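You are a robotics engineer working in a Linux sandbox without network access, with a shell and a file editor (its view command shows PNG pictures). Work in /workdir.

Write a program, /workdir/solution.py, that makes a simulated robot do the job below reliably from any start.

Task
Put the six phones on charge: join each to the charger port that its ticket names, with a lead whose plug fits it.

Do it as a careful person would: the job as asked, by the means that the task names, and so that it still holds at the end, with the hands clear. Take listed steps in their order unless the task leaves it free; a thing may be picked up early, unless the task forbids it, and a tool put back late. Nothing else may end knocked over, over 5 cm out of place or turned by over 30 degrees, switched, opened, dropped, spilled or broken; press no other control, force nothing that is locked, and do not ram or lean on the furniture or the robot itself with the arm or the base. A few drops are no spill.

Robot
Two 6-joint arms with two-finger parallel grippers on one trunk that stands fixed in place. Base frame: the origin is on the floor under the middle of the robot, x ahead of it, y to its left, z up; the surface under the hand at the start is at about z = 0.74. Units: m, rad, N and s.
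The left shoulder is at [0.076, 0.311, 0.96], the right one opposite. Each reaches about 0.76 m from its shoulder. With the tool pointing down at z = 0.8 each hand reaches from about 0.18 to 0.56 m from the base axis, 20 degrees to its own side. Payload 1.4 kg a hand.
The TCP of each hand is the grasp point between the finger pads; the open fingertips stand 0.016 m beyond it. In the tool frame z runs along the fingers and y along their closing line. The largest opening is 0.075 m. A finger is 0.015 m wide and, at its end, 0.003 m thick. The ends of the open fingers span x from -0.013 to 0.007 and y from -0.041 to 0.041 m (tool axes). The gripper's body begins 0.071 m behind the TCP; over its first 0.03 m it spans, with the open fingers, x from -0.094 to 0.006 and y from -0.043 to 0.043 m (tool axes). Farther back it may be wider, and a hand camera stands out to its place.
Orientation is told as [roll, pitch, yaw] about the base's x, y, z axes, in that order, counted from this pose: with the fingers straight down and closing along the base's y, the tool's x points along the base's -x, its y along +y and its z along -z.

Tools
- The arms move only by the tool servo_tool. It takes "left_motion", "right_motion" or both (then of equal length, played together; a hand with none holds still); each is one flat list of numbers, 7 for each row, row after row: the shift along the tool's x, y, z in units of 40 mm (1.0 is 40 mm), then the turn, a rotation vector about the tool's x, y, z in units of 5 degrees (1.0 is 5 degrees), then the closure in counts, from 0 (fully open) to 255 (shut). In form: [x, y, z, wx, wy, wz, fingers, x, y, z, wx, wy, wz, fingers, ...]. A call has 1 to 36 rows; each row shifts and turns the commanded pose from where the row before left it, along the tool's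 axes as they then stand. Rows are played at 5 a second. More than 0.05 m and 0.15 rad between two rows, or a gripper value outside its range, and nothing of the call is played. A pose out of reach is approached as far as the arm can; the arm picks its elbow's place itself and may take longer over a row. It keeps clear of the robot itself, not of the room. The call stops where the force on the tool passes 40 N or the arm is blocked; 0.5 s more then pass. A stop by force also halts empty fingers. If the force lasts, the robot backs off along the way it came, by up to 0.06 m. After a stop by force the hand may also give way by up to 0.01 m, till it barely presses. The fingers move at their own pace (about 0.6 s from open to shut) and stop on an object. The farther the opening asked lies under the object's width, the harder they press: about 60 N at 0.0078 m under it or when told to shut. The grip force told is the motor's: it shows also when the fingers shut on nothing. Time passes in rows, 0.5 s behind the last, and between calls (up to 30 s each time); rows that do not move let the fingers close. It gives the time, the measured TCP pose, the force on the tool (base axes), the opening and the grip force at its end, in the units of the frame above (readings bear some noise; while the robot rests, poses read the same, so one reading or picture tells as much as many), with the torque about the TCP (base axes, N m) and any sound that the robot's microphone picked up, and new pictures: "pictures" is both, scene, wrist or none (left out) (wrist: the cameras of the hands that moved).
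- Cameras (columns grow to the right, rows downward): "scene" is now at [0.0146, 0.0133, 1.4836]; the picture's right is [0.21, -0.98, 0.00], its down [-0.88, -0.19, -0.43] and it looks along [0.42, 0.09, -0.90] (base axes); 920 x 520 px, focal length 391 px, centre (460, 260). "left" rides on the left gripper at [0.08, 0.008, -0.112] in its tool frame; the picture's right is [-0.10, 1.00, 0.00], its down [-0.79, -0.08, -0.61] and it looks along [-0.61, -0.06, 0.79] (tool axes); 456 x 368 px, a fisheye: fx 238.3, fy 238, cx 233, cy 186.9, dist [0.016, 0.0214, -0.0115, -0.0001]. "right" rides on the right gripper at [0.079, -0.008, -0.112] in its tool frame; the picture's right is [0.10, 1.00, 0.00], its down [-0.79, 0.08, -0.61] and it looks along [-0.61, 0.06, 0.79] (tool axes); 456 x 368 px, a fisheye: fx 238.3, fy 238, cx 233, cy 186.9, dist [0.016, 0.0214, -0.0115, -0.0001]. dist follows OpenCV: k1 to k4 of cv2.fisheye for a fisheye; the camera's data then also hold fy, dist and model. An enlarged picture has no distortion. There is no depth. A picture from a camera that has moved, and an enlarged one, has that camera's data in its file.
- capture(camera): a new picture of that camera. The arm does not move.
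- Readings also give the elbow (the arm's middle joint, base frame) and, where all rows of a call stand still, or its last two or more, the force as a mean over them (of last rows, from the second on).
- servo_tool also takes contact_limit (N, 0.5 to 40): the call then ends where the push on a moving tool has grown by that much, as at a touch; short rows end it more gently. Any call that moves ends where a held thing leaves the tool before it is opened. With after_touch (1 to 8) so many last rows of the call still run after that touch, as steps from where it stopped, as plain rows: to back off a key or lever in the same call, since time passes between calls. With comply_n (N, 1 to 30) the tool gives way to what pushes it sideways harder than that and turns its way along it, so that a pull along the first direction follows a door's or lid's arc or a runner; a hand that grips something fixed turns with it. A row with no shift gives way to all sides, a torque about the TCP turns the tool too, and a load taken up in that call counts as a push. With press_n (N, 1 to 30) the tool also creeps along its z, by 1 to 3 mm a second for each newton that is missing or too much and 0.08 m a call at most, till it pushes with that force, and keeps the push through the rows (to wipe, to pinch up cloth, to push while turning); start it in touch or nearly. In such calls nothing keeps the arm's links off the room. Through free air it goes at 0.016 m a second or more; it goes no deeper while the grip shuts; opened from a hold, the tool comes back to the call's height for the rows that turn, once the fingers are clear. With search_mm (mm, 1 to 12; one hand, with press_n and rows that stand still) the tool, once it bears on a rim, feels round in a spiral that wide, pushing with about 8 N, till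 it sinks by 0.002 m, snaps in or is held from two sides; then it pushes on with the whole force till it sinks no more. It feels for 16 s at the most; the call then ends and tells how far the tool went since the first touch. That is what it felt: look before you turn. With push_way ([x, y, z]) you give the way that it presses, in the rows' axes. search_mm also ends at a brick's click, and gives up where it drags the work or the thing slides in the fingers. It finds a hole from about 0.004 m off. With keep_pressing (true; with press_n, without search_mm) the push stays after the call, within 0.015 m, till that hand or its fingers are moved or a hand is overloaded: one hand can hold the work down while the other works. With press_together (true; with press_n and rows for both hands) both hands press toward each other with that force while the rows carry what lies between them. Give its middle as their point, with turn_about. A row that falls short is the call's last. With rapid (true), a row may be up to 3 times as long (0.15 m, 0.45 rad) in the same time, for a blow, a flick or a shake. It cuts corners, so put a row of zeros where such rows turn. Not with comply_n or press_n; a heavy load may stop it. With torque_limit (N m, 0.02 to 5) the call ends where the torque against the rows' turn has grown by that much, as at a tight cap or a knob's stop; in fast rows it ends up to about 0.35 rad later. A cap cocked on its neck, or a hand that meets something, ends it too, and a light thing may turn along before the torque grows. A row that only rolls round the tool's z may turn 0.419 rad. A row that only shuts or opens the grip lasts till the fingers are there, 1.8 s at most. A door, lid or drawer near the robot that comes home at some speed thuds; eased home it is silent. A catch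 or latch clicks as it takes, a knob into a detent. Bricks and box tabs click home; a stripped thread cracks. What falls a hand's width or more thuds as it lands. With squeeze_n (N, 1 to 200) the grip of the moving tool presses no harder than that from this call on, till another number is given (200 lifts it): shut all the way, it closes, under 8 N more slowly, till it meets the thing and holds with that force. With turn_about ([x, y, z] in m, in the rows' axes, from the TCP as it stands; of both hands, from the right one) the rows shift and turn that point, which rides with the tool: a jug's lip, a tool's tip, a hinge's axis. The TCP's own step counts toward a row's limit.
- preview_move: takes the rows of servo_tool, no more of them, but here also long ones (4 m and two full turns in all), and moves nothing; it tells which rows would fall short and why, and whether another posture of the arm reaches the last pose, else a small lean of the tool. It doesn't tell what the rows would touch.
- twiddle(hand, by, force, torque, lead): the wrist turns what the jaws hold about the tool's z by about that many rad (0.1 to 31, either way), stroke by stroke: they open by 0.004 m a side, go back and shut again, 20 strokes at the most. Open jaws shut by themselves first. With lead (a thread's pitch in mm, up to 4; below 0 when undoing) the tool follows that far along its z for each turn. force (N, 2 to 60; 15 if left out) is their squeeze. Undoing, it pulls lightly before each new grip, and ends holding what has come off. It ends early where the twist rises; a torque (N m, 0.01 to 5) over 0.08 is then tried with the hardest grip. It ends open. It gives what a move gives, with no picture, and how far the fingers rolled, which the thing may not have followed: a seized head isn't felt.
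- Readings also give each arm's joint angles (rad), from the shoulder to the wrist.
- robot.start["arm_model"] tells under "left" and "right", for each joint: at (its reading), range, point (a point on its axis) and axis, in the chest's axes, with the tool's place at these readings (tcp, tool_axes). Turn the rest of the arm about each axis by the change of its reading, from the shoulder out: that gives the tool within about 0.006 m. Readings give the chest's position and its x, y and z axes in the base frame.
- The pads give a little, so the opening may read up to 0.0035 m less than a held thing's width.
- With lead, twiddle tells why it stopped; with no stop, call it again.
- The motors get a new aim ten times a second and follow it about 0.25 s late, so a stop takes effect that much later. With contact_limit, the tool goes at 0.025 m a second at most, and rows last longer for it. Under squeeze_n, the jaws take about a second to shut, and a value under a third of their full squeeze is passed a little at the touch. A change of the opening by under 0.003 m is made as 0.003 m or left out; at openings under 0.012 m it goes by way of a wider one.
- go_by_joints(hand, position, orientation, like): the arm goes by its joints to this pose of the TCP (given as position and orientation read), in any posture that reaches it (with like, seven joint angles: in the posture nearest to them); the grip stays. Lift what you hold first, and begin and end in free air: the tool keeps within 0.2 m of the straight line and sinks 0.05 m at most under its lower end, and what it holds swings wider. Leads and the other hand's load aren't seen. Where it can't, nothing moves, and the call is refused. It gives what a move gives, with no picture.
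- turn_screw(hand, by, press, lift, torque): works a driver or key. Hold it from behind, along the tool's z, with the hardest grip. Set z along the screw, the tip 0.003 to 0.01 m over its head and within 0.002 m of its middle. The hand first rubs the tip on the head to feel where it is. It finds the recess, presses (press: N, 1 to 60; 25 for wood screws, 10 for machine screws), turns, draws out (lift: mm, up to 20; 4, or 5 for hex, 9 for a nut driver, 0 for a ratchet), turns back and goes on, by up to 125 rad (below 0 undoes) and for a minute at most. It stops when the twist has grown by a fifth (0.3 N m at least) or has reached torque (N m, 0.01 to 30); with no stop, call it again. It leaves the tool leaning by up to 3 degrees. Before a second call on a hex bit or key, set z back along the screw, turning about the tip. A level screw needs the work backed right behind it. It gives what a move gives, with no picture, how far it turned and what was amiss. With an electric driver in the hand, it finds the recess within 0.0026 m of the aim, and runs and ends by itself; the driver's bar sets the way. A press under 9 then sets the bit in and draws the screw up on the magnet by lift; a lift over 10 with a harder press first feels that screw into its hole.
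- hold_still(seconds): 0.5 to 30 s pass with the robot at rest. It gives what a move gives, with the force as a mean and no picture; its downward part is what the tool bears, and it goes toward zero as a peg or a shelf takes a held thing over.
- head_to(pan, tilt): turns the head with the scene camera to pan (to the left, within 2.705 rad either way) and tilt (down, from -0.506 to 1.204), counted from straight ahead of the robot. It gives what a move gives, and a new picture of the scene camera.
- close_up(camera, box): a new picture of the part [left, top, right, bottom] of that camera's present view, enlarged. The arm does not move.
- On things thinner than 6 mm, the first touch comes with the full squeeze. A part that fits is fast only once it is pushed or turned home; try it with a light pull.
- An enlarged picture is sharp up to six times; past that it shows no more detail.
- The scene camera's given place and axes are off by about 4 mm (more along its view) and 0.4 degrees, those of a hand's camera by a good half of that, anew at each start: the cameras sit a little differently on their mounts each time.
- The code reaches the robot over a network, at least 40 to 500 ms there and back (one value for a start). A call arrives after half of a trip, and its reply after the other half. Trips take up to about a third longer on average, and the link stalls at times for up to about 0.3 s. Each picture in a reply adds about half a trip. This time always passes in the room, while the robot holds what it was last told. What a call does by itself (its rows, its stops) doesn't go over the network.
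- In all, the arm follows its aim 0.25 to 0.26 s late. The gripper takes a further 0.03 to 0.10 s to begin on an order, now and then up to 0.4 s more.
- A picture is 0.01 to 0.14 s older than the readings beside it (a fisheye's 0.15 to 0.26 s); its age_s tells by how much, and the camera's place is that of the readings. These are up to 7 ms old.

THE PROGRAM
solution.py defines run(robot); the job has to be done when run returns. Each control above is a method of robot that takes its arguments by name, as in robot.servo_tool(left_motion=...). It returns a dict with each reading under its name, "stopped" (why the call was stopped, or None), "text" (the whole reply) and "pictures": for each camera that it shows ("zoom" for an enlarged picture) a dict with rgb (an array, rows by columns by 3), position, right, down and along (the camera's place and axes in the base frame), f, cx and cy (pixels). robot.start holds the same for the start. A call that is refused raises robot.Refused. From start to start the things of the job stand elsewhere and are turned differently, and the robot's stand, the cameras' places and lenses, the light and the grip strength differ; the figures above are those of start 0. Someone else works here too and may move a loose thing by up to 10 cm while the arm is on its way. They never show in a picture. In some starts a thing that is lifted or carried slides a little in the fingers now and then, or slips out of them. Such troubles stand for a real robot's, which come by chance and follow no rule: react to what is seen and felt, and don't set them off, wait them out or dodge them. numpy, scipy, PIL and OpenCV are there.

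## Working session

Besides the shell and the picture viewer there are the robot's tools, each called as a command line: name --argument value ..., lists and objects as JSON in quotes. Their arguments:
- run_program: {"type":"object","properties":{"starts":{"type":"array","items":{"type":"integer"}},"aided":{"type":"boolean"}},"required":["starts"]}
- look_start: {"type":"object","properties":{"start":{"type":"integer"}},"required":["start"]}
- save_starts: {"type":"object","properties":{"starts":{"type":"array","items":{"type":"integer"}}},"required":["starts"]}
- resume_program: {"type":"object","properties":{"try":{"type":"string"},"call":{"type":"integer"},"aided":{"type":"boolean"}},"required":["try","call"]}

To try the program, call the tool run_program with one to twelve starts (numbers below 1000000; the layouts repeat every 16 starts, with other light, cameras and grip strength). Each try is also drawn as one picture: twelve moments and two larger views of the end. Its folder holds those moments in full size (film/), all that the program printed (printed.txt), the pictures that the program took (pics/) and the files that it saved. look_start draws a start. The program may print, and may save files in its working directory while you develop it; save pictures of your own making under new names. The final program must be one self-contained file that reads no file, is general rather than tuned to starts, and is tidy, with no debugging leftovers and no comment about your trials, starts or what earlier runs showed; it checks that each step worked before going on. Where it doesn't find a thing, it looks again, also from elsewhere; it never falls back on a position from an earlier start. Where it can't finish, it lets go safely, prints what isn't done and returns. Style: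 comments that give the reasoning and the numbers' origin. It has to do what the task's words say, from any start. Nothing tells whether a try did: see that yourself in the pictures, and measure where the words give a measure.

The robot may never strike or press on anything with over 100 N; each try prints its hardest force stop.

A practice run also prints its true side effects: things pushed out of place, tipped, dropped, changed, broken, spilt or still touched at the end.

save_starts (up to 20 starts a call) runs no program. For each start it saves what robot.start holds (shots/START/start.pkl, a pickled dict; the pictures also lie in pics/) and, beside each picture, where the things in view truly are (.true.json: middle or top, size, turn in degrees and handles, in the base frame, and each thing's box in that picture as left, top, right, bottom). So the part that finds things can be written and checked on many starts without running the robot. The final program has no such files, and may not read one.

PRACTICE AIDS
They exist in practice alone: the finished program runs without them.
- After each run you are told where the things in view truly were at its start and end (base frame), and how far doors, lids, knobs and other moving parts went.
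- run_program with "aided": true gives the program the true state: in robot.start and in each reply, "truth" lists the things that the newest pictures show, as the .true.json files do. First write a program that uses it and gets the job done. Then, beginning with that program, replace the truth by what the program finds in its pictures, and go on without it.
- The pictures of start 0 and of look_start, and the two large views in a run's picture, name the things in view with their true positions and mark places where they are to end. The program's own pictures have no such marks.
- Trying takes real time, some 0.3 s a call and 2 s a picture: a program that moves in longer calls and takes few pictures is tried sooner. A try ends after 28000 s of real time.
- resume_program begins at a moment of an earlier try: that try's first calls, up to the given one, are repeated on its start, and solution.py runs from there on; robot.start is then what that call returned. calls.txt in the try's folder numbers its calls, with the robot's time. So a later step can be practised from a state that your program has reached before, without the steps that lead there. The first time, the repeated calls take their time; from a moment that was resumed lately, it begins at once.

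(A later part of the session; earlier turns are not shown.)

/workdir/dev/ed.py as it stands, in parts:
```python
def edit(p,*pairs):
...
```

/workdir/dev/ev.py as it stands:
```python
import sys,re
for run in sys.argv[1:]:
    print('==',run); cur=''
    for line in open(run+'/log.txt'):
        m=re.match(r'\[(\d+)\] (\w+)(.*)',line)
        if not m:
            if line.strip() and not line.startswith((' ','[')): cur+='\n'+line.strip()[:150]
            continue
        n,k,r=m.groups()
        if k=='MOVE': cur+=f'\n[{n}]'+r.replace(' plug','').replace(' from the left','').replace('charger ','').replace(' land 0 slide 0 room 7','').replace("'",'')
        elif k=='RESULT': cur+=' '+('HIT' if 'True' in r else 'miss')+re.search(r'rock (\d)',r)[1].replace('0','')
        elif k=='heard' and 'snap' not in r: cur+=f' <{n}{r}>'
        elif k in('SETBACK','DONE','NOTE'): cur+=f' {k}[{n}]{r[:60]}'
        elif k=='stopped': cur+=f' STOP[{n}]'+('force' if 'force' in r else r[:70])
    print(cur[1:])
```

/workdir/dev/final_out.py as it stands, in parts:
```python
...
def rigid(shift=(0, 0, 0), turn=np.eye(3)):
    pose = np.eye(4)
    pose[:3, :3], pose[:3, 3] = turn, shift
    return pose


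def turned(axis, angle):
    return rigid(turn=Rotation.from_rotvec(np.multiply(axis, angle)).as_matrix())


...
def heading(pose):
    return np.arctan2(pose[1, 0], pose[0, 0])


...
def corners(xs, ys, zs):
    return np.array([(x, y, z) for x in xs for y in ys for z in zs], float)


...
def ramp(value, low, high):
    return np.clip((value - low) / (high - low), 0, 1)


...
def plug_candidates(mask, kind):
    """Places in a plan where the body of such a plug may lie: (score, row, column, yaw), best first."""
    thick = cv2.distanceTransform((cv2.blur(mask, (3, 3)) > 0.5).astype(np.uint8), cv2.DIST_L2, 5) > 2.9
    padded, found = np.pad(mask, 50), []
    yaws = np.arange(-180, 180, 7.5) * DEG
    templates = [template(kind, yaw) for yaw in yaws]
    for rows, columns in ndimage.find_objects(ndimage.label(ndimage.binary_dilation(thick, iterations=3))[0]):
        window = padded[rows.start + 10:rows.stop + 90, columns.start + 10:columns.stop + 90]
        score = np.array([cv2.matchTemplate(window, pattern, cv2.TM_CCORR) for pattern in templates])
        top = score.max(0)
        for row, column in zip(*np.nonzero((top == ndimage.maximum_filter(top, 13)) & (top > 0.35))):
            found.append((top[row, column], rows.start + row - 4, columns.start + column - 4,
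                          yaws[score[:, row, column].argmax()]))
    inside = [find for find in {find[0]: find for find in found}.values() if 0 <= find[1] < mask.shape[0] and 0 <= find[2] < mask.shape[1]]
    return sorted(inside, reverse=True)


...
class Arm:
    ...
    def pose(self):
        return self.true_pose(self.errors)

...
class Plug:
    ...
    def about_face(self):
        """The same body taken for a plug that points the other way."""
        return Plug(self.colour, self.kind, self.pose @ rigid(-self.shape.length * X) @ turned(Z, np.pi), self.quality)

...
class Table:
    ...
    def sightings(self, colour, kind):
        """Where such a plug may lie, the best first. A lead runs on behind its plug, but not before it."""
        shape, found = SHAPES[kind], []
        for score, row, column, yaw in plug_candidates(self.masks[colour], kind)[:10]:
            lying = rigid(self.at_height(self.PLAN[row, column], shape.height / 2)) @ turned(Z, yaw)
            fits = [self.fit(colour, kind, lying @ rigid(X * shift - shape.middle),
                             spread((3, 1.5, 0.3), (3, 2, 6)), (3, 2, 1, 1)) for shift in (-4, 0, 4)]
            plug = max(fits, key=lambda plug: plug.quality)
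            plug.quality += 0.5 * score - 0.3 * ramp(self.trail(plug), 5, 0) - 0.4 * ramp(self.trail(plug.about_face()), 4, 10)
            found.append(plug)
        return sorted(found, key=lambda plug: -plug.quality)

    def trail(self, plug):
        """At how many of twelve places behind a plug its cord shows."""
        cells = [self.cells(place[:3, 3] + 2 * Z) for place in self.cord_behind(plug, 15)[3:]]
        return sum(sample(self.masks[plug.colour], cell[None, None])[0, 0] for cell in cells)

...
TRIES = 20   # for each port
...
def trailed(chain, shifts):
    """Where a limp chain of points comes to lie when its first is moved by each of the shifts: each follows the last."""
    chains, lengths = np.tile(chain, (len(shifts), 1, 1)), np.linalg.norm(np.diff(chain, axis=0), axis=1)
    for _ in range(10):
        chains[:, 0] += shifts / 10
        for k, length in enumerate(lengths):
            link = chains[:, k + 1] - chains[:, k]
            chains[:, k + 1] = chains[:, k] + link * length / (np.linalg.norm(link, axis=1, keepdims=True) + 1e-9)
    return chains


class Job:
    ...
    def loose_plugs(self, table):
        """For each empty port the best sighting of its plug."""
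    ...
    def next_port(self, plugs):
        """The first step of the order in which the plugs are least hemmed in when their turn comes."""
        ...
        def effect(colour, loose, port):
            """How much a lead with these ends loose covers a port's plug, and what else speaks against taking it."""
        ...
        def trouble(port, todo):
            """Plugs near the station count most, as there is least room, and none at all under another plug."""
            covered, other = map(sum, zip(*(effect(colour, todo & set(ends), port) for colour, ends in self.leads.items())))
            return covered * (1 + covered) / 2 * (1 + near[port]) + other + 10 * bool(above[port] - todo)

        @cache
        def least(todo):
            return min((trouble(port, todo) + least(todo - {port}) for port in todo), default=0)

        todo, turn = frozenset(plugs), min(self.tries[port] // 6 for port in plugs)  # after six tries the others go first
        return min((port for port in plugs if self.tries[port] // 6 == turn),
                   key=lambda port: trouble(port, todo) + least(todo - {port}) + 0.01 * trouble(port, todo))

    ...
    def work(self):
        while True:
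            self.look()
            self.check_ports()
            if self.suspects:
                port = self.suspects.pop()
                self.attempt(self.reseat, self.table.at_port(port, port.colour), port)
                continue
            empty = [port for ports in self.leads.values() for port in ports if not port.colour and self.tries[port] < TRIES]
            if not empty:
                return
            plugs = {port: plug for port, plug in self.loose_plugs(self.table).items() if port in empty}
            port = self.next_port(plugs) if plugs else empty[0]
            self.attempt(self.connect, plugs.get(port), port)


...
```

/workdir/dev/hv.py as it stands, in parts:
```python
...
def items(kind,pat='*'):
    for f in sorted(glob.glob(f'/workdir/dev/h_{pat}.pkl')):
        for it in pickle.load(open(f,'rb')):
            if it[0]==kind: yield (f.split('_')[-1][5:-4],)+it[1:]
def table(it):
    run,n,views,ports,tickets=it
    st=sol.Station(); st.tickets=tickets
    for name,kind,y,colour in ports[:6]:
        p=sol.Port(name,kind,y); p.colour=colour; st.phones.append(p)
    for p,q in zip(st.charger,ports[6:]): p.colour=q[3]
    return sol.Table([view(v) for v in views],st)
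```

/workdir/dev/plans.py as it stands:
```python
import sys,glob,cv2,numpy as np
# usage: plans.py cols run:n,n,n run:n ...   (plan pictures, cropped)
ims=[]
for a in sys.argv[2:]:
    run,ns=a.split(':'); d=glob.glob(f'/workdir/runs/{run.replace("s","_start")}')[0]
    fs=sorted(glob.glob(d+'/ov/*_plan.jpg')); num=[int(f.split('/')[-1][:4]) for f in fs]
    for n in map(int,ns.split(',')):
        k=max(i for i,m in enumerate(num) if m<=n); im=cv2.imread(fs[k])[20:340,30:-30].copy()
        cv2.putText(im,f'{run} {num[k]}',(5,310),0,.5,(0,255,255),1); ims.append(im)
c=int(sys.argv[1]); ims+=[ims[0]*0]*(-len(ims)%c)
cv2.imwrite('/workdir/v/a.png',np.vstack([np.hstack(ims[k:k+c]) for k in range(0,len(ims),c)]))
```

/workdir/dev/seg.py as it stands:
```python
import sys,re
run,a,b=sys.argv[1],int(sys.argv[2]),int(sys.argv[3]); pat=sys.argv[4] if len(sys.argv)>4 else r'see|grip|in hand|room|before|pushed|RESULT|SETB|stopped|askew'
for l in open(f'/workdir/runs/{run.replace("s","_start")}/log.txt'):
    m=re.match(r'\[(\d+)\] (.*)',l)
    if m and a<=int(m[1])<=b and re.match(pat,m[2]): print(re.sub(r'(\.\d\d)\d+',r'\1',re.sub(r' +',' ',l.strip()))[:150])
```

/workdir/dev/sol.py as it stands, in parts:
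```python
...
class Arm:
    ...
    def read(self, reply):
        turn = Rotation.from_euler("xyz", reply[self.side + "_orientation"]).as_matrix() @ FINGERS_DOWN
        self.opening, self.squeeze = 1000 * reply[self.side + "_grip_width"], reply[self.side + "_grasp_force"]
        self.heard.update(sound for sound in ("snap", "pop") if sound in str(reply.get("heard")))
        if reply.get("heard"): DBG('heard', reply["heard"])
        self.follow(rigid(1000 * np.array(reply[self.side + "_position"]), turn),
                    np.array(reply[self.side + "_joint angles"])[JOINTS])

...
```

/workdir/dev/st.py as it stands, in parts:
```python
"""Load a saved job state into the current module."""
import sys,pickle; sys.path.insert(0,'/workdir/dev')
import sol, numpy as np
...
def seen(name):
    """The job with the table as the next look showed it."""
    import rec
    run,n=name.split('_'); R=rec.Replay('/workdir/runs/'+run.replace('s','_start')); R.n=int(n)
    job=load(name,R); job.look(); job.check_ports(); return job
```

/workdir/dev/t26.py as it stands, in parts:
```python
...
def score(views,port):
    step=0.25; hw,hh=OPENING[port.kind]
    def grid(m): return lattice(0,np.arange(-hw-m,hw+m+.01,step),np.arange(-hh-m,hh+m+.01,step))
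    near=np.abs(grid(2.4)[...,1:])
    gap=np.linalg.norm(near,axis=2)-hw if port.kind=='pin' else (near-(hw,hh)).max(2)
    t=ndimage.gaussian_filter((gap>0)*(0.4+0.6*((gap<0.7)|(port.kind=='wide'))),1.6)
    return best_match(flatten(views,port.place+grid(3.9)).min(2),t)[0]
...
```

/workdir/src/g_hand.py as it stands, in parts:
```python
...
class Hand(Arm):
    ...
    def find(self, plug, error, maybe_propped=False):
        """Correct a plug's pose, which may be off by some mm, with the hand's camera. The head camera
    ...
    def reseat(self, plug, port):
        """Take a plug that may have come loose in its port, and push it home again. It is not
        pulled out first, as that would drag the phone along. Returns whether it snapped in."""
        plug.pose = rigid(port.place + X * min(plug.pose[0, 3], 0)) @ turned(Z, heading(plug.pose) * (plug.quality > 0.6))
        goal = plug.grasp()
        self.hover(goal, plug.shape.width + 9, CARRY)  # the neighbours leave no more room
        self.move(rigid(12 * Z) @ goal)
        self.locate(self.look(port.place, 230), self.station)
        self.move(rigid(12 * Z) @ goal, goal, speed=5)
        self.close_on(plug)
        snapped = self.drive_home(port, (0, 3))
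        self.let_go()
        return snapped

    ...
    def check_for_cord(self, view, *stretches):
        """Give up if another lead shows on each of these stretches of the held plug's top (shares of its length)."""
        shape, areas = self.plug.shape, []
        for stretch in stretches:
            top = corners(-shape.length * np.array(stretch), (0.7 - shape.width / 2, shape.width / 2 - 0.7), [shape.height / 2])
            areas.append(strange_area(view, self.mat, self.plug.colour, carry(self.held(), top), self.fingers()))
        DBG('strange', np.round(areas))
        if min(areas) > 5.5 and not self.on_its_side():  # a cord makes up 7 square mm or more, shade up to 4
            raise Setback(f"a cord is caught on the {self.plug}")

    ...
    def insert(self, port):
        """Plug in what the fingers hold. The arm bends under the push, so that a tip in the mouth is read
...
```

```bash
cd /workdir; cat > /tmp/e1.py <<'EOF'
import sys; sys.path.insert(0,'/workdir/dev')
from ed import edit
edit('d_plugs.py',
('''    padded, found = np.pad(mask, 50), []
''','''    padded, found = np.pad(mask, 50), {}
'''),
('''            found.append((top[row, column], rows.start + row - 4, columns.start + column - 4,
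                          yaws[score[:, row, column].argmax()]))
    inside = [find for find in {find[0]: find for find in found}.values() if 0 <= find[1] < mask.shape[0] and 0 <= find[2] < mask.shape[1]]
    return sorted(inside, reverse=True)''',
'''            cell = rows.start + row - 4, columns.start + column - 4
            if min(cell) >= 0 and np.less(cell, mask.shape).all():
                found[top[row, column]] = (*cell, yaws[score[:, row, column].argmax()])  # once, where windows overlap
    return [(score, *found[score]) for score in sorted(found, reverse=True)]'''),
)
edit('f_table.py',
('''            plug.quality += 0.5 * score - 0.3 * ramp(self.trail(plug), 5, 0) - 0.4 * ramp(self.trail(plug.about_face()), 4, 10)
''','''            behind, before = self.trail(plug), self.trail(plug.about_face())
            plug.quality += 0.5 * score - 0.3 * ramp(behind, 5, 0) - 0.4 * ramp(before, 4, 10)
'''))
edit('g_hand.py',
('''        plug.pose = rigid(port.place + X * min(plug.pose[0, 3], 0)) @ turned(Z, heading(plug.pose) * (plug.quality > 0.6))
''','''        skew = heading(plug.pose) if plug.quality > 0.6 else 0
        plug.pose = rigid(port.place + X * min(plug.pose[0, 3], 0)) @ turned(Z, skew)
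'''),
('''        shape, areas = self.plug.shape, []
        for stretch in stretches:
            top = corners(-shape.length * np.array(stretch), (0.7 - shape.width / 2, shape.width / 2 - 0.7), [shape.height / 2])
''','''        shape, areas = self.plug.shape, []
        half = shape.width / 2 - 0.7  # short of the bevel
        for stretch in stretches:
            top = corners(-shape.length * np.array(stretch), (-half, half), [shape.height / 2])
'''))
edit('h_job.py',
('''"""Where a limp chain of points comes to lie when its first is moved by each of the shifts: each follows the last."""''',
 '''"""Where a limp chain of points comes to lie when its first one is moved, for each of the shifts."""'''),
('''            covered, other = map(sum, zip(*(effect(colour, todo & set(ends), port) for colour, ends in self.leads.items())))
''','''            covered, other = np.sum([effect(colour, todo & set(ends), port) for colour, ends in self.leads.items()], 0)
'''),
('''        todo, turn = frozenset(plugs), min(self.tries[port] // 6 for port in plugs)  # after six tries the others go first
''','''        todo = frozenset(plugs)
        turn = min(self.tries[port] // 6 for port in plugs)  # after six tries the others go first
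'''),
('''            empty = [port for ports in self.leads.values() for port in ports if not port.colour and self.tries[port] < TRIES]
''','''            empty = [port for ports in self.leads.values() for port in ports
                     if not port.colour and self.tries[port] < TRIES]
'''),
)
EOF
python3 /tmp/e1.py && python3 dev/build.py;  python3 dev/final.py dev/final_out.py; OMP_NUM_THREADS=1 python3 - <<'EOF'
import sys,time; sys.path.insert(0,'/workdir/dev')
import st,sol,old43,numpy as np
sol.DBG=lambda *a:None; sol.SHOW=lambda *a:None
job=st.seen('043s87_298')
for c in sol.COLOURS:
    a=sol.plug_candidates(job.table.masks[c],'small'); b=old43.plug_candidates(job.table.masks[c],'small')
    print(c,len(a),len(b),a==b)
t=time.time(); pl=job.loose_plugs(job.table); print(job.next_port(pl).name,time.time()-t)
EOF
```

```text
1857 lines
black 10 10 True
white 7 7 True
teal 2 2 True
pink 8 8 True
brown 5 5 True
yellow 2 2 True
phone 4 from the left 2.5438241958618164
```

run_program --starts '[128,130,131,133,134,135,136,138,139,140,141,143]'

```text
start 128: the program ran to its end; ended at 778 s after 505 calls; force stops 0; side effects: none; picture: runs/049_start128/film.png
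truly, at the start (base frame, m): white lead middle [0.346, -0.005, 0.742]; white wide plug middle [0.488, -0.022, 0.744], turned -105.0 degrees; white small plug middle [0.478, -0.062, 0.744], turned -105.0 degrees; black lead middle [0.37, 0.342, 0.742]; black wide plug middle [0.514, 0.342, 0.744], turned -98.0 degrees; black pin plug middle [0.511, 0.3, 0.744], turned -98.0 degrees; yellow lead middle [0.37, -0.192, 0.742]; yellow wide plug middle [0.514, -0.171, 0.744], turned -112.0 degrees; yellow small plug middle [0.499, -0.21, 0.744], turned -112.0 degrees; teal lead middle [0.333, 0.289, 0.743]; teal wide plug middle [0.468, 0.248, 0.744], turned -110.0 degrees; teal small plug middle [0.455, 0.208, 0.744], turned -117.0 degrees; pink lead middle [0.301, 0.136, 0.742]; pink wide plug middle [0.433, 0.081, 0.744], turned -121.0 degrees; pink small plug middle [0.412, 0.044, 0.744], turned -121.0 degrees; brown lead middle [0.275, -0.083, 0.742]
truly, at the end (base frame, m): white lead middle [0.408, -0.02, 0.75]; white wide plug middle [0.53, 0.105, 0.772], turned -90.0 degrees; white small plug middle [0.531, -0.146, 0.772], turned -90.0 degrees; black lead middle [0.442, 0.149, 0.757]; black wide plug middle [0.53, 0.003, 0.772], turned -91.0 degrees; black pin plug middle [0.535, 0.271, 0.772], turned -89.0 degrees; yellow lead middle [0.402, -0.153, 0.752]; yellow wide plug middle [0.53, -0.031, 0.772], turned -90.0 degrees; yellow small plug middle [0.531, -0.234, 0.772], turned -90.0 degrees; teal lead middle [0.436, 0.208, 0.755]; teal wide plug middle [0.531, 0.071, 0.772], turned -90.0 degrees; teal small plug middle [0.532, 0.359, 0.772], turned -90.0 degrees; pink lead middle [0.423, 0.058, 0.754]; pink wide plug middle [0.53, -0.065, 0.772],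 turned -90.0 degrees; pink small plug middle [0.531, 0.186, 0.771], turned -89.0 degrees; brown lead middle [0.429, -0.142, 0.754]
T 706

start 130: the program ran to its end; ended at 687 s after 491 calls; force stops 0; side effects: none; picture: runs/049_start130/film.png
truly, at the start (base frame, m): white lead middle [0.325, 0.043, 0.743]; white wide plug middle [0.465, 0.013, 0.744], turned -112.0 degrees; white small plug middle [0.451, -0.027, 0.744], turned -111.0 degrees; black lead middle [0.337, 0.402, 0.742]; black wide plug middle [0.468, 0.344, 0.744], turned -122.0 degrees; black pin plug middle [0.449, 0.306, 0.744], turned -122.0 degrees; yellow lead middle [0.273, -0.22, 0.742]; yellow wide plug middle [0.413, -0.247, 0.744], turned -110.0 degrees; yellow small plug middle [0.4, -0.287, 0.744], turned -110.0 degrees; teal lead middle [0.313, 0.187, 0.742]; teal wide plug middle [0.45, 0.231, 0.744], turned -81.0 degrees; teal small plug middle [0.457, 0.189, 0.744], turned -81.0 degrees; pink lead middle [0.311, 0.113, 0.743]; pink wide plug middle [0.456, 0.128, 0.744], turned -91.0 degrees; pink small plug middle [0.45, 0.088, 0.744], turned -92.0 degrees; brown lead middle [0.337, -0.193, 0.742]
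truly, at the end (base frame, m): white lead middle [0.406, -0.022, 0.752]; white wide plug middle [0.531, 0.105, 0.772], turned -90.0 degrees; white small plug middle [0.531, -0.146, 0.772], turned -90.0 degrees; black lead middle [0.416, 0.141, 0.761]; black wide plug middle [0.53, 0.003, 0.772], turned -90.0 degrees; black pin plug middle [0.535, 0.272, 0.772], turned 90.0 degrees; yellow lead middle [0.399, -0.129, 0.753]; yellow wide plug middle [0.53, -0.031, 0.772], turned -90.0 degrees; yellow small plug middle [0.532, -0.234, 0.772], turned -90.0 degrees; teal lead middle [0.438, 0.213, 0.754]; teal wide plug middle [0.53, 0.071, 0.772], turned -90.0 degrees; teal small plug middle [0.531, 0.359, 0.772], turned -89.0 degrees; pink lead middle [0.422, 0.06, 0.752]; pink wide plug middle [0.53, -0.065, 0.772], turned -92.0 degrees; pink small plug middle [0.531, 0.186, 0.772], turned -90.0 degrees; brown lead middle [0.432, -0.138, 0.755]
T 682

start 131: the program ran to its end; ended at 916 s after 559 calls; force stops 0; side effects: none; picture: runs/049_start131/film.png
truly, at the start (base frame, m): white lead middle [0.354, 0.02, 0.744]; white wide plug middle [0.498, -0.008, 0.744], turned -109.0 degrees; white small plug middle [0.477, -0.046, 0.744], turned -106.0 degrees; black lead middle [0.358, 0.369, 0.742]; black wide plug middle [0.498, 0.394, 0.744], turned -88.0 degrees; black pin plug middle [0.504, 0.352, 0.744], turned -88.0 degrees; yellow lead middle [0.301, -0.305, 0.742]; yellow wide plug middle [0.407, -0.209, 0.744], turned -56.0 degrees; yellow small plug middle [0.431, -0.244, 0.744], turned -56.0 degrees; teal lead middle [0.331, 0.234, 0.742]; teal wide plug middle [0.469, 0.198, 0.744], turned -113.0 degrees; teal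 small plug middle [0.453, 0.159, 0.744], turned -113.0 degrees; pink lead middle [0.296, 0.034, 0.743]; pink wide plug middle [0.428, 0.087, 0.744], turned -77.0 degrees; pink small plug middle [0.44, 0.049, 0.744], turned -76.0 degrees; brown lead middle [0.261, -0.032, 0.742]
truly, at the end (base frame, m): white lead middle [0.431, 0.002, 0.754]; white wide plug middle [0.531, 0.105, 0.772], turned -90.0 degrees; white small plug middle [0.531, -0.145, 0.772], turned -91.0 degrees; black lead middle [0.427, 0.138, 0.755]; black wide plug middle [0.53, 0.003, 0.772], turned -90.0 degrees; black pin plug middle [0.535, 0.272, 0.772], turned -90.0 degrees; yellow lead middle [0.399, -0.132, 0.751]; yellow wide plug middle [0.53, -0.031, 0.772], turned -90.0 degrees; yellow small plug middle [0.531, -0.234, 0.772], turned -90.0 degrees; teal lead middle [0.433, 0.215, 0.753]; teal wide plug middle [0.53, 0.071, 0.772], turned -90.0 degrees; teal small plug middle [0.531, 0.36, 0.772], turned -90.0 degrees; pink lead middle [0.449, 0.017, 0.759]; pink wide plug middle [0.53, -0.065, 0.772], turned -90.0 degrees; pink small plug middle [0.531, 0.185, 0.772], turned -88.0 degrees; brown lead middle [0.457, -0.11, 0.763]
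T 849

start 133: the program ran to its end; ended at 1049 s after 599 calls; force stops 0; side effects: none; picture: runs/049_start133/film.png
truly, at the start (base frame, m): white lead middle [0.296, 0.008, 0.742]; white wide plug middle [0.438, 0.022, 0.744], turned -93.0 degrees; white small plug middle [0.437, -0.02, 0.744], turned -93.0 degrees; black lead middle [0.298, 0.276, 0.742]; black wide plug middle [0.416, 0.358, 0.744], turned -65.0 degrees; black pin plug middle [0.438, 0.322, 0.744], turned -63.0 degrees; yellow lead middle [0.318, -0.215, 0.743]; yellow wide plug middle [0.454, -0.248, 0.744], turned -109.0 degrees; yellow small plug middle [0.445, -0.29, 0.744], turned -114.0 degrees; teal lead middle [0.377, 0.253, 0.743]; teal wide plug middle [0.517, 0.234, 0.744], turned -103.0 degrees; teal small plug middle [0.509, 0.193, 0.744], turned -108.0 degrees; pink lead middle [0.333, 0.159, 0.742]; pink wide plug middle [0.474, 0.131, 0.744], turned -110.0 degrees; pink small plug middle [0.46, 0.091, 0.744], turned -110.0 degrees; brown lead middle [0.278, -0.153, 0.742]
truly, at the end (base frame, m): white lead middle [0.406, -0.021, 0.75]; white wide plug middle [0.531, 0.105, 0.772], turned -90.0 degrees; white small plug middle [0.531, -0.146, 0.772], turned -90.0 degrees; black lead middle [0.428, 0.143, 0.756]; black wide plug middle [0.53, 0.003, 0.772], turned -90.0 degrees; black pin plug middle [0.535, 0.272, 0.772], turned -90.0 degrees; yellow lead middle [0.4, -0.131, 0.751]; yellow wide plug middle [0.531, -0.031, 0.772], turned -90.0 degrees; yellow small plug middle [0.531, -0.234, 0.772], turned -90.0 degrees; teal lead middle [0.456, 0.211, 0.753]; teal wide plug middle [0.531, 0.071, 0.772], turned -90.0 degrees; teal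 small plug middle [0.531, 0.359, 0.772], turned -90.0 degrees; pink lead middle [0.421, 0.064, 0.753]; pink wide plug middle [0.53, -0.065, 0.772], turned -91.0 degrees; pink small plug middle [0.531, 0.186, 0.771], turned -90.0 degrees; brown lead middle [0.429, -0.143, 0.755]
T 885

start 134: the program ran to its end; ended at 847 s after 581 calls; force stops 0; side effects: none; picture: runs/049_start134/film.png
truly, at the start (base frame, m): white lead middle [0.354, -0.001, 0.743]; white wide plug middle [0.491, -0.037, 0.744], turned -112.0 degrees; white small plug middle [0.478, -0.077, 0.744], turned -113.0 degrees; black lead middle [0.359, 0.327, 0.742]; black wide plug middle [0.495, 0.371, 0.744], turned -80.0 degrees; black pin plug middle [0.507, 0.33, 0.744], turned -80.0 degrees; yellow lead middle [0.278, -0.307, 0.742]; yellow wide plug middle [0.396, -0.226, 0.744], turned -64.0 degrees; yellow small plug middle [0.415, -0.263, 0.744], turned -64.0 degrees; teal lead middle [0.362, 0.175, 0.742]; teal wide plug middle [0.488, 0.185, 0.744], turned -66.0 degrees; teal small plug middle [0.506, 0.147, 0.744], turned -67.0 degrees; pink lead middle [0.332, 0.044, 0.743]; pink wide plug middle [0.45, 0.126, 0.744], turned -66.0 degrees; pink small plug middle [0.468, 0.088, 0.744], turned -64.0 degrees; brown lead middle [0.324, -0.142, 0.742]
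truly, at the end (base frame, m): white lead middle [0.436, -0.008, 0.753]; white wide plug middle [0.531, 0.105, 0.772], turned -90.0 degrees; white small plug middle [0.531, -0.146, 0.772], turned -90.0 degrees; black lead middle [0.429, 0.132, 0.752]; black wide plug middle [0.53, 0.003, 0.772], turned -90.0 degrees; black pin plug middle [0.535, 0.272, 0.772], turned -90.0 degrees; yellow lead middle [0.399, -0.129, 0.753]; yellow wide plug middle [0.53, -0.031, 0.772], turned -90.0 degrees; yellow small plug middle [0.532, -0.234, 0.772], turned -90.0 degrees; teal lead middle [0.47, 0.164, 0.765]; teal wide plug middle [0.53, 0.071, 0.772], turned -89.0 degrees; teal small plug middle [0.532, 0.359, 0.772], turned -89.0 degrees; pink lead middle [0.45, 0.047, 0.757]; pink wide plug middle [0.53, -0.065, 0.772], turned -90.0 degrees; pink small plug middle [0.531, 0.186, 0.772], turned -89.0 degrees; brown lead middle [0.431, -0.143, 0.751]
T 795

start 135: the program ran to its end; ended at 726 s after 512 calls; force stops 0; side effects: none; picture: runs/049_start135/film.png
truly, at the start (base frame, m): white lead middle [0.324, 0.064, 0.744]; white wide plug middle [0.455, 0.006, 0.744], turned -122.0 degrees; white small plug middle [0.433, -0.029, 0.744], turned -123.0 degrees; black lead middle [0.297, 0.249, 0.742]; black wide plug middle [0.414, 0.332, 0.744], turned -63.0 degrees; black pin plug middle [0.437, 0.297, 0.744], turned -63.0 degrees; yellow lead middle [0.317, -0.173, 0.743]; yellow wide plug middle [0.458, -0.207, 0.744], turned -112.0 degrees; yellow small plug middle [0.437, -0.247, 0.744], turned -108.0 degrees; teal lead middle [0.367, 0.109, 0.743]; teal wide plug middle [0.487, 0.187, 0.744], turned -67.0 degrees; teal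 small plug middle [0.505, 0.15, 0.744], turned -67.0 degrees; pink lead middle [0.311, 0.1, 0.745]; pink wide plug middle [0.447, 0.146, 0.744], turned -79.0 degrees; pink small plug middle [0.454, 0.104, 0.744], turned -78.0 degrees; brown lead middle [0.304, -0.196, 0.743]
truly, at the end (base frame, m): white lead middle [0.448, 0.034, 0.755]; white wide plug middle [0.531, 0.105, 0.772], turned -90.0 degrees; white small plug middle [0.531, -0.145, 0.772], turned -92.0 degrees; black lead middle [0.427, 0.139, 0.754]; black wide plug middle [0.53, 0.003, 0.772], turned -90.0 degrees; black pin plug middle [0.535, 0.272, 0.772], turned -90.0 degrees; yellow lead middle [0.42, -0.174, 0.756]; yellow wide plug middle [0.53, -0.031, 0.772], turned -90.0 degrees; yellow small plug middle [0.531, -0.234, 0.772], turned -90.0 degrees; teal lead middle [0.459, 0.177, 0.76]; teal wide plug middle [0.531, 0.071, 0.772], turned -90.0 degrees; teal small plug middle [0.531, 0.359, 0.772], turned -89.0 degrees; pink lead middle [0.423, 0.059, 0.753]; pink wide plug middle [0.53, -0.065, 0.772], turned -92.0 degrees; pink small plug middle [0.532, 0.185, 0.772], turned -90.0 degrees; brown lead middle [0.462, -0.143, 0.762]
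T 736

start 136: the program ran to its end; ended at 934 s after 511 calls; force stops 0; side effects: none; picture: runs/049_start136/film.png
truly, at the start (base frame, m): white lead middle [0.333, -0.013, 0.742]; white wide plug middle [0.473, 0.021, 0.744], turned -86.0 degrees; white small plug middle [0.476, -0.021, 0.744], turned -86.0 degrees; black lead middle [0.343, 0.351, 0.742]; black wide plug middle [0.483, 0.379, 0.744], turned -87.0 degrees; black pin plug middle [0.49, 0.337, 0.744], turned -87.0 degrees; yellow lead middle [0.378, -0.304, 0.742]; yellow wide plug middle [0.505, -0.237, 0.744], turned -71.0 degrees; yellow small plug middle [0.519, -0.277, 0.744], turned -71.0 degrees; teal lead middle [0.326, 0.212, 0.742]; teal wide plug middle [0.462, 0.256, 0.744], turned -81.0 degrees; teal small plug middle [0.47, 0.214, 0.744], turned -81.0 degrees; pink lead middle [0.332, 0.063, 0.742]; pink wide plug middle [0.463, 0.12, 0.744], turned -73.0 degrees; pink small plug middle [0.474, 0.079, 0.744], turned -71.0 degrees; brown lead middle [0.29, -0.102, 0.742]
truly, at the end (base frame, m): white lead middle [0.406, -0.023, 0.751]; white wide plug middle [0.531, 0.105, 0.772], turned -90.0 degrees; white small plug middle [0.531, -0.146, 0.772], turned -90.0 degrees; black lead middle [0.413, 0.153, 0.758]; black wide plug middle [0.53, 0.003, 0.772], turned -91.0 degrees; black pin plug middle [0.535, 0.272, 0.772], turned -90.0 degrees; yellow lead middle [0.399, -0.134, 0.752]; yellow wide plug middle [0.53, -0.031, 0.772], turned -90.0 degrees; yellow small plug middle [0.531, -0.234, 0.771], turned -90.0 degrees; teal lead middle [0.434, 0.212, 0.756]; teal wide plug middle [0.531, 0.071, 0.772], turned -90.0 degrees; teal small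 plug middle [0.531, 0.36, 0.772], turned -90.0 degrees; pink lead middle [0.422, 0.062, 0.754]; pink wide plug middle [0.53, -0.065, 0.772], turned -91.0 degrees; pink small plug middle [0.531, 0.186, 0.772], turned -90.0 degrees; brown lead middle [0.43, -0.142, 0.754]
T 745

start 138: the program ran to its end; ended at 743 s after 512 calls; force stops 0; side effects: none; picture: runs/049_start138/film.png
truly, at the start (base frame, m): white lead middle [0.346, 0.031, 0.743]; white wide plug middle [0.493, 0.009, 0.744], turned -97.0 degrees; white small plug middle [0.471, -0.022, 0.744], turned -103.0 degrees; black lead middle [0.35, 0.378, 0.742]; black wide plug middle [0.481, 0.322, 0.744], turned -121.0 degrees; black pin plug middle [0.463, 0.284, 0.744], turned -121.0 degrees; yellow lead middle [0.373, -0.31, 0.742]; yellow wide plug middle [0.505, -0.253, 0.744], turned -75.0 degrees; yellow small plug middle [0.516, -0.294, 0.744], turned -75.0 degrees; teal lead middle [0.278, 0.238, 0.742]; teal wide plug middle [0.412, 0.188, 0.744], turned -119.0 degrees; teal small plug middle [0.392, 0.151, 0.744], turned -119.0 degrees; pink lead middle [0.354, 0.07, 0.743]; pink wide plug middle [0.495, 0.093, 0.744], turned -89.0 degrees; pink small plug middle [0.497, 0.052, 0.744], turned -92.0 degrees; brown lead middle [0.356, -0.227, 0.742]
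truly, at the end (base frame, m): white lead middle [0.407, -0.016, 0.751]; white wide plug middle [0.531, 0.105, 0.772], turned -90.0 degrees; white small plug middle [0.531, -0.146, 0.772], turned -90.0 degrees; black lead middle [0.429, 0.136, 0.752]; black wide plug middle [0.53, 0.003, 0.772], turned -90.0 degrees; black pin plug middle [0.535, 0.272, 0.772], turned -90.0 degrees; yellow lead middle [0.401, -0.147, 0.751]; yellow wide plug middle [0.53, -0.031, 0.772], turned -90.0 degrees; yellow small plug middle [0.531, -0.234, 0.772], turned -90.0 degrees; teal lead middle [0.43, 0.216, 0.753]; teal wide plug middle [0.53, 0.071, 0.772], turned -90.0 degrees; teal small plug middle [0.531, 0.36, 0.772], turned -90.0 degrees; pink lead middle [0.426, 0.057, 0.753]; pink wide plug middle [0.53, -0.065, 0.772], turned -90.0 degrees; pink small plug middle [0.532, 0.186, 0.772], turned -90.0 degrees; brown lead middle [0.429, -0.143, 0.755]
T 690

start 139: the program ran to its end; ended at 781 s after 489 calls; force stops 0; side effects: none; picture: runs/049_start139/film.png
truly, at the start (base frame, m): white lead middle [0.324, -0.053, 0.742]; white wide plug middle [0.461, -0.001, 0.744], turned -79.0 degrees; white small plug middle [0.463, -0.041, 0.744], turned -81.0 degrees; black lead middle [0.351, 0.432, 0.742]; black wide plug middle [0.476, 0.364, 0.744], turned -127.0 degrees; black pin plug middle [0.455, 0.327, 0.744], turned -127.0 degrees; yellow lead middle [0.374, -0.27, 0.742]; yellow wide plug middle [0.505, -0.212, 0.744], turned -74.0 degrees; yellow small plug middle [0.517, -0.252, 0.744], turned -74.0 degrees; teal lead middle [0.298, 0.17, 0.742]; teal wide plug middle [0.433, 0.217, 0.744], turned -79.0 degrees; teal small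 plug middle [0.442, 0.176, 0.744], turned -79.0 degrees; pink lead middle [0.384, 0.128, 0.742]; pink wide plug middle [0.517, 0.176, 0.744], turned -116.0 degrees; pink small plug middle [0.499, 0.138, 0.744], turned -116.0 degrees; brown lead middle [0.308, -0.093, 0.744]
truly, at the end (base frame, m): white lead middle [0.418, -0.052, 0.753]; white wide plug middle [0.531, 0.105, 0.772], turned -90.0 degrees; white small plug middle [0.531, -0.146, 0.772], turned -90.0 degrees; black lead middle [0.442, 0.149, 0.756]; black wide plug middle [0.53, 0.003, 0.772], turned -90.0 degrees; black pin plug middle [0.535, 0.272, 0.772], turned -90.0 degrees; yellow lead middle [0.427, -0.175, 0.753]; yellow wide plug middle [0.53, -0.031, 0.772], turned -90.0 degrees; yellow small plug middle [0.531, -0.234, 0.772], turned -91.0 degrees; teal lead middle [0.435, 0.208, 0.755]; teal wide plug middle [0.531, 0.071, 0.772], turned -90.0 degrees; teal small plug middle [0.532, 0.359, 0.772], turned -90.0 degrees; pink lead middle [0.432, 0.053, 0.753]; pink wide plug middle [0.53, -0.065, 0.772], turned -90.0 degrees; pink small plug middle [0.532, 0.186, 0.772], turned -90.0 degrees; brown lead middle [0.431, -0.138, 0.754]
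T 708

start 140: the program ran to its end; ended at 1090 s after 570 calls; force stops 0; side effects: none; picture: runs/049_start140/film.png
truly, at the start (base frame, m): white lead middle [0.379, -0.156, 0.743]; white wide plug middle [0.505, -0.099, 0.744], turned -72.0 degrees; white small plug middle [0.519, -0.139, 0.744], turned -72.0 degrees; black lead middle [0.33, 0.277, 0.742]; black wide plug middle [0.461, 0.33, 0.744], turned -77.0 degrees; black pin plug middle [0.478, 0.292, 0.744], turned -76.0 degrees; yellow lead middle [0.368, -0.276, 0.742]; yellow wide plug middle [0.487, -0.196, 0.744], turned -65.0 degrees; yellow small plug middle [0.506, -0.234, 0.744], turned -65.0 degrees; teal lead middle [0.335, 0.224, 0.743]; teal wide plug middle [0.477, 0.209, 0.744], turned -104.0 degrees; teal small plug middle [0.468, 0.168, 0.744], turned -105.0 degrees; pink lead middle [0.344, 0.103, 0.742]; pink wide plug middle [0.486, 0.116, 0.744], turned -93.0 degrees; pink small plug middle [0.485, 0.074, 0.744], turned -93.0 degrees; brown lead middle [0.293, -0.069, 0.742]
truly, at the end (base frame, m): white lead middle [0.407, -0.018, 0.753]; white wide plug middle [0.531, 0.105, 0.772], turned -90.0 degrees; white small plug middle [0.531, -0.145, 0.772], turned -92.0 degrees; black lead middle [0.42, 0.15, 0.758]; black wide plug middle [0.53, 0.003, 0.772], turned -91.0 degrees; black pin plug middle [0.535, 0.272, 0.772], turned -90.0 degrees; yellow lead middle [0.402, -0.135, 0.75]; yellow wide plug middle [0.531, -0.031, 0.772], turned -90.0 degrees; yellow small plug middle [0.531, -0.234, 0.772], turned -90.0 degrees; teal lead middle [0.435, 0.216, 0.755]; teal wide plug middle [0.53, 0.071, 0.772], turned -91.0 degrees; teal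 small plug middle [0.531, 0.359, 0.772], turned -90.0 degrees; pink lead middle [0.424, 0.059, 0.751]; pink wide plug middle [0.53, -0.065, 0.772], turned -90.0 degrees; pink small plug middle [0.532, 0.186, 0.772], turned -90.0 degrees; brown lead middle [0.43, -0.144, 0.756]
T 886

start 141: the program ran to its end; ended at 771 s after 524 calls; force stops 0; side effects: none; picture: runs/049_start141/film.png
truly, at the start (base frame, m): white lead middle [0.296, -0.05, 0.742]; white wide plug middle [0.435, -0.016, 0.744], turned -85.0 degrees; white small plug middle [0.439, -0.058, 0.744], turned -85.0 degrees; black lead middle [0.276, 0.336, 0.742]; black wide plug middle [0.409, 0.284, 0.744], turned -120.0 degrees; black pin plug middle [0.392, 0.245, 0.744], turned -120.0 degrees; yellow lead middle [0.376, -0.353, 0.742]; yellow wide plug middle [0.502, -0.285, 0.744], turned -71.0 degrees; yellow small plug middle [0.517, -0.325, 0.744], turned -71.0 degrees; teal lead middle [0.377, 0.2, 0.742]; teal wide plug middle [0.512, 0.248, 0.744], turned -79.0 degrees; teal small plug middle [0.52, 0.206, 0.744], turned -79.0 degrees; pink lead middle [0.319, 0.078, 0.742]; pink wide plug middle [0.462, 0.069, 0.744], turned -102.0 degrees; pink small plug middle [0.454, 0.028, 0.744], turned -102.0 degrees; brown lead middle [0.388, -0.228, 0.742]
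truly, at the end (base frame, m): white lead middle [0.406, -0.019, 0.752]; white wide plug middle [0.531, 0.105, 0.772], turned -90.0 degrees; white small plug middle [0.532, -0.146, 0.772], turned -90.0 degrees; black lead middle [0.426, 0.135, 0.755]; black wide plug middle [0.531, 0.003, 0.772], turned -90.0 degrees; black pin plug middle [0.535, 0.272, 0.772], turned -90.0 degrees; yellow lead middle [0.423, -0.141, 0.755]; yellow wide plug middle [0.53, -0.031, 0.772], turned -90.0 degrees; yellow small plug middle [0.531, -0.234, 0.772], turned -90.0 degrees; teal lead middle [0.434, 0.214, 0.753]; teal wide plug middle [0.53, 0.071, 0.772], turned -90.0 degrees; teal small plug middle [0.531, 0.36, 0.772], turned -90.0 degrees; pink lead middle [0.425, 0.06, 0.751]; pink wide plug middle [0.53, -0.065, 0.772], turned -90.0 degrees; pink small plug middle [0.532, 0.186, 0.772], turned -90.0 degrees; brown lead middle [0.43, -0.143, 0.758]
T 699

start 143: the program ran to its end; ended at 730 s after 520 calls; force stops 0; side effects: none; picture: runs/049_start143/film.png
truly, at the start (base frame, m): white lead middle [0.301, 0.007, 0.743]; white wide plug middle [0.446, 0.004, 0.744], turned -97.0 degrees; white small plug middle [0.435, -0.032, 0.744], turned -90.0 degrees; black lead middle [0.355, 0.33, 0.742]; black wide plug middle [0.498, 0.341, 0.744], turned -94.0 degrees; black pin plug middle [0.499, 0.298, 0.744], turned -94.0 degrees; yellow lead middle [0.295, -0.348, 0.742]; yellow wide plug middle [0.401, -0.251, 0.744], turned -56.0 degrees; yellow small plug middle [0.425, -0.286, 0.744], turned -56.0 degrees; teal lead middle [0.313, 0.243, 0.742]; teal wide plug middle [0.456, 0.228, 0.744], turned -104.0 degrees; teal small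 plug middle [0.446, 0.187, 0.744], turned -105.0 degrees; pink lead middle [0.312, 0.041, 0.742]; pink wide plug middle [0.445, 0.104, 0.744], turned -67.0 degrees; pink small plug middle [0.45, 0.06, 0.744], turned -69.0 degrees; brown lead middle [0.308, -0.181, 0.742]
truly, at the end (base frame, m): white lead middle [0.409, -0.024, 0.75]; white wide plug middle [0.53, 0.105, 0.772], turned -90.0 degrees; white small plug middle [0.531, -0.146, 0.772], turned -90.0 degrees; black lead middle [0.442, 0.15, 0.757]; black wide plug middle [0.53, 0.003, 0.772], turned -91.0 degrees; black pin plug middle [0.535, 0.272, 0.772], turned -90.0 degrees; yellow lead middle [0.399, -0.131, 0.752]; yellow wide plug middle [0.53, -0.031, 0.772], turned -89.0 degrees; yellow small plug middle [0.531, -0.234, 0.772], turned -90.0 degrees; teal lead middle [0.435, 0.209, 0.755]; teal wide plug middle [0.531, 0.071, 0.772], turned -90.0 degrees; teal small plug middle [0.531, 0.36, 0.772], turned -90.0 degrees; pink lead middle [0.438, 0.063, 0.752]; pink wide plug middle [0.53, -0.065, 0.772], turned -90.0 degrees; pink small plug middle [0.531, 0.186, 0.771], turned -90.0 degrees; brown lead middle [0.43, -0.141, 0.753]
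T 682
```

```bash
cd /workdir; python3 dev/ev.py runs/049_* | grep -E "^==|SETBACK|NOTE|STOP|miss|reseat" | cut -c1-230; ls runs/049_start130/film | tr '\n' ' '; python3 dev/seg.py 049s130 0 600 'black pin|in hand' | grep -A4 "MOVE black pin" | cut -c1-150; python3 dev/plans.py 2 049s130:47,491
```

```text
== runs/049_start128
[428] black pin [-47. 257.] 55 phone 2 [l] q1.48   STOP[453]: stopped in row 12 (left hand): the arm was blocked; the commanded po HIT3
== runs/049_start130
[312] black pin [-52. 295.] 50 phone 2 [l] q1.46   STOP[337]: stopped in row 12 (left hand): the arm was blocked; the commanded po HIT3
== runs/049_start131
[237] pink small [-97.  58.] 25 phone 3 [l, r] q0.75 land 0 slide 29 room -2   NOTE[237] tow right [-177.   20.] [-19. -78.] -3 STOP[244]: stopped in row 2 (right hand): the held thing left the tool; the com NOTE[244] tow grip 1.8
[270] pink small [-98.  62.] 17 phone 3 [l, r] q1.32 land 0 slide 30 room -2   NOTE[270] tow right [-231.  -50.] [ -5. -45.] -4 NOTE[277] tow grip 3.0 7.6
== runs/049_start133
[342] pink small [-71.  64.] 20 phone 3 [l, r] q1.50 land 3 slide 0 room -2   NOTE[342] tow right [-179.   15.] [-43.  14.] -14 STOP[349]: stopped in row 1 (right hand): the held thing left the tool; the com NOTE[349] tow grip 0.0
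[357] pink small [-69.  65.] 26 phone 3 [l, r] q1.49 land 0 slide 5 room -2   NOTE[357] tow right [-166.   18.] [-45.  -1.] -8 STOP[364]: stopped in row 1 (right hand): the held thing left the tool; the com NOTE[364] tow grip 2.5 
[373] pink small [-110.   60.] 16 phone 3 [l, r] q1.14 land -3 slide 31 room -2   SETBACK[390] a cord is caught on the pink small plug
[397] pink small [-109.   59.] 17 phone 3 [l, r] q1.03 land -3 slide 31 room -2   NOTE[397] tow left [-170.   39.] [-17.  78.] 12 STOP[404]: stopped in row 1 (left hand): the held thing left the tool; the comm NOTE[404] tow grip 2
[412] pink small [-104.   67.] 22 phone 3 [l, r] q1.20 land 3 slide 25 room -2   NOTE[412] tow left [-156.   45.] [-54.  59.] 9 NOTE[419] tow grip 2.8 5.5
[549] black pin [-104.  291.] 56 phone 2 [l] q1.41 land 3 slide 33 room -2   NOTE[549] tow left [-144.  231.] [-78. -16.] 13 NOTE[556] tow grip 2.8 7.3
== runs/049_start134
[236] teal wide [-57. 163.] 23 port 2 [l] q1.16 land 0 slide 35 room -2   NOTE[236] tow left [-96. 148.] [-35.  28.] 12 NOTE[243] tow grip 2.9 7.1
[358] teal small [-20. 135.] 38 phone 1 [l, r] q1.50  HOLD5/-12 SETBACK[375] a cord is caught on the teal small plug
[382] teal small [-15. 139.] 40 phone 1 [l, r] q1.37  HOLD5/-12 NOTE[382] tow left [-38. 124.] [-43. -12.] 17 NOTE[389] tow grip 3.0 5.8
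[398] teal small [-42. 136.] 48 phone 1 [l] q1.43   NOTE[405] propped 3.3 miss HIT
== runs/049_start135
[273] pink small [-46. 137.] 48 phone 3 [l] q1.33   NOTE[280] propped 4.2 HIT
[423] brown pin [ -65. -136.] -37 phone 6 [l, r] q1.26 land -3 slide 39 room -2   NOTE[423] tow right [-111. -105.] [-76. -26.] 14 STOP[430]: stopped in row 2 (right hand): the held thing left the tool; the com NOTE[430] tow grip 
[439] brown pin [-114. -143.] -36 phone 6 [l, r] q1.34 land 21 slide 0 room 5   STOP[466]: stopped in row 12 (right hand): the arm was blocked; the commanded p STOP[467]: stopped in row 11 (right hand): the arm was blocked; the co
== runs/049_start136
[393] black pin [-58. 315.] 3 phone 2 [l] q1.46   STOP[418]: stopped in row 11 (left hand): the arm was blocked; the commanded po HIT3
== runs/049_start138
== runs/049_start139
== runs/049_start140
[204] white wide [ -40. -120.] 18 port 1 [r] q1.48   NOTE[218] handed over
[420] brown wide [-116. -142.] 9 port 3 [l, r] q1.26 land -42 slide 54 room 6   SETBACK[438] the arm was held back
[445] brown wide [-115. -137.] 23 port 3 [r] q1.20 land -30 slide 43 room 7   NOTE[445] tow right [-139. -147.] [-41. -18.] 20 NOTE[452] tow grip 2.7 6.5
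== runs/049_start141
[346] white small [-105.  -78.] 0 phone 4 [l, r] q1.37 land -36 slide 45 room 7   SETBACK[358] the fingers closed on something else than the white small p
== runs/049_start143
[501] pink small reseat phone 3 [left] STOP[510]: stopped in row 11 (left hand): the arm was blocked; the commanded po miss3 DONE[520] 12
00_0s.png 01_30s.png 02_70s.png 03_96s.png 04_121s.png 05_154s.png 06_220s.png 07_273s.png 08_346s.png 09_426s.png 10_588s.png 11_687s.png 
```

View /workdir/v/a.png

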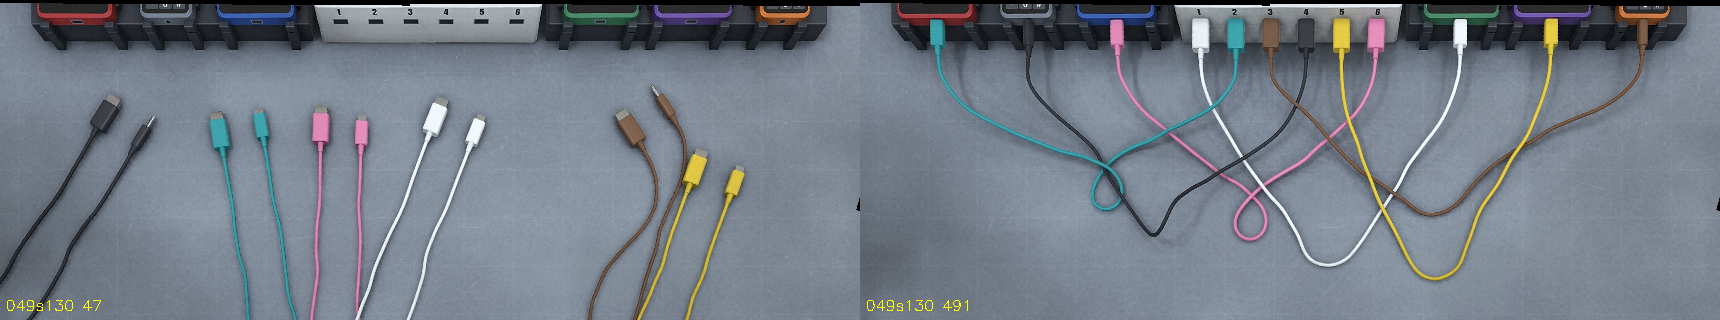

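```bash
cd /workdir; cat > /tmp/t15.py <<'EOF'
import re,glob,numpy as np
num=r'-?\d+\.?\d*(?:e-?\d+)?'
out=[]
for f in sorted(glob.glob('runs/04[2389]_*/log.txt')):
    if '043_start87' in f or '043_start84' in f: continue
    L=open(f).read().split('\n')
    for i,l in enumerate(L):
        if re.search('NOTE tow (left|right)',l):
            mv=L[i-1]; name=' '.join(mv.split()[2:4]); p0=np.array([float(v) for v in re.findall(num,mv.split('[')[2])][:2])
            z=g=None;st=0;sb='';p1=None
            for m in L[i+1:]:
                if ' MOVE ' in m:
                    if name in m and 'reseat' not in m: p1=np.array([float(v) for v in re.findall(num,m.split('[')[2])][:2]); break
                    z=z; continue
                if z is None and ' down ' in m: z=float(m.split()[-1]); n0=int(m[1:m.index(']')])
                if g is None and 'tow grip' in m: g=m.split()[-2:]
                if z is not None and int(m[1:m.index(']')])<=n0+3:
                    if 'left the tool' in m: st+=1
                    if 'SETBACK' in m: sb=m.split('SETBACK')[1][:22]
            out.append((z,g,st,sb,None if p1 is None else round(np.linalg.norm(p1-p0)),f[5:17].replace('_start','s').rstrip('/l'),l.split()[0],l.split()[-1]))
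for o in sorted(out,key=lambda o:(o[2]>0 or bool(o[3]),o[0] if o[0] is not None else 9)):
    if o[2] or o[3]: print(*o)
g=[o for o in out if not(o[2] or o[3])]
print(len(out),len(g),np.percentile([o[0] for o in g],[0,25,50,75,100]),sorted(o[4] for o in g if o[4] is not None))
EOF
python3 /tmp/t15.py; python3 dev/seg.py 049s143 495 520 'pink small|pop|RESULT|pushed' | cut -c1-150
```

```text
-2.4095298258146123 ['2.1', '0.0'] 0  the fingers did not c 0 042s69 [345] -16
-2.11737281214743 ['3.1', '6.5'] 1  48 042s71 [431] 10
-2.0130666775093893 ['2.5', '2.7'] 1  27 043s79 [477] -3
-1.8536424838641672 ['3.2', '8.9'] 1  49 049s135 [423] 14
-1.6023782190188882 ['2.4', '3.3'] 1  41 043s85 [345] -11
-1.5383739431617833 ['2.0', '0.1'] 1  the fingers did not c 9 049s133 [397] 12
-1.5173892869952823 ['3.1', '6.5'] 2  the arm was stopped 66 048s119 [454] 7
-1.4223628089830669 ['3.1', '7.6'] 0  the arm was held back 72 048s103 [548] -4
-1.4057713376839978 ['2.5', '5.8'] 1  41 049s133 [357] -8
-1.3819630028335688 ['3.1', '3.5'] 1  72 048s103 [497] 1
-1.3572241989323501 ['2.9', '7.0'] 1  74 043s83 [255] -5
-1.2815880918490947 ['0.0', '41.0'] 1  the fingers did not c 2 049s133 [342] -14
-1.0456883764166491 ['1.8', '49.7'] 1  the fingers did not c 4 049s131 [237] -3
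-0.8856344492600137 ['3.2', '3.5'] 2  the arm was stopped 1 043s83 [239] -3
-0.8432828489030229 ['7.4', '0.0'] 0  the fingers did not c 1 048s103 [448] -14
-0.37617349412236933 ['2.8', '8.3'] 1  54 048s99 [186] -3
0.7549765086604054 ['1.8', '0.1'] 0  the fingers did not c 34 048s101 [333] -12
0.9494842594679511 ['2.4', '0.1'] 0  the fingers did not c 14 042s71 [501] 3
47.66262896642817 ['2.3', '0.1'] 0  the fingers did not c 0 042s67 [270] -2
52 33 [-3.43186506 -1.95296772 -1.67960164 -1.3789614   0.98445489] [4, 9, 16, 24, 27, 32, 33, 34, 36, 37, 37, 39, 39, 40, 42, 43, 43, 44, 48, 51, 53, 54, 56, 59, 60, 64, 66, 70, 77, 77, 81, 85, 102]
[509] pushed 21.0 0 [7.88 1.24 3.57]
[510] pushed 22.0 3 [8.81 2.13 4.87]
[510] RESULT pink small plug rock 3 [8.81 2.13 4.87] False
```

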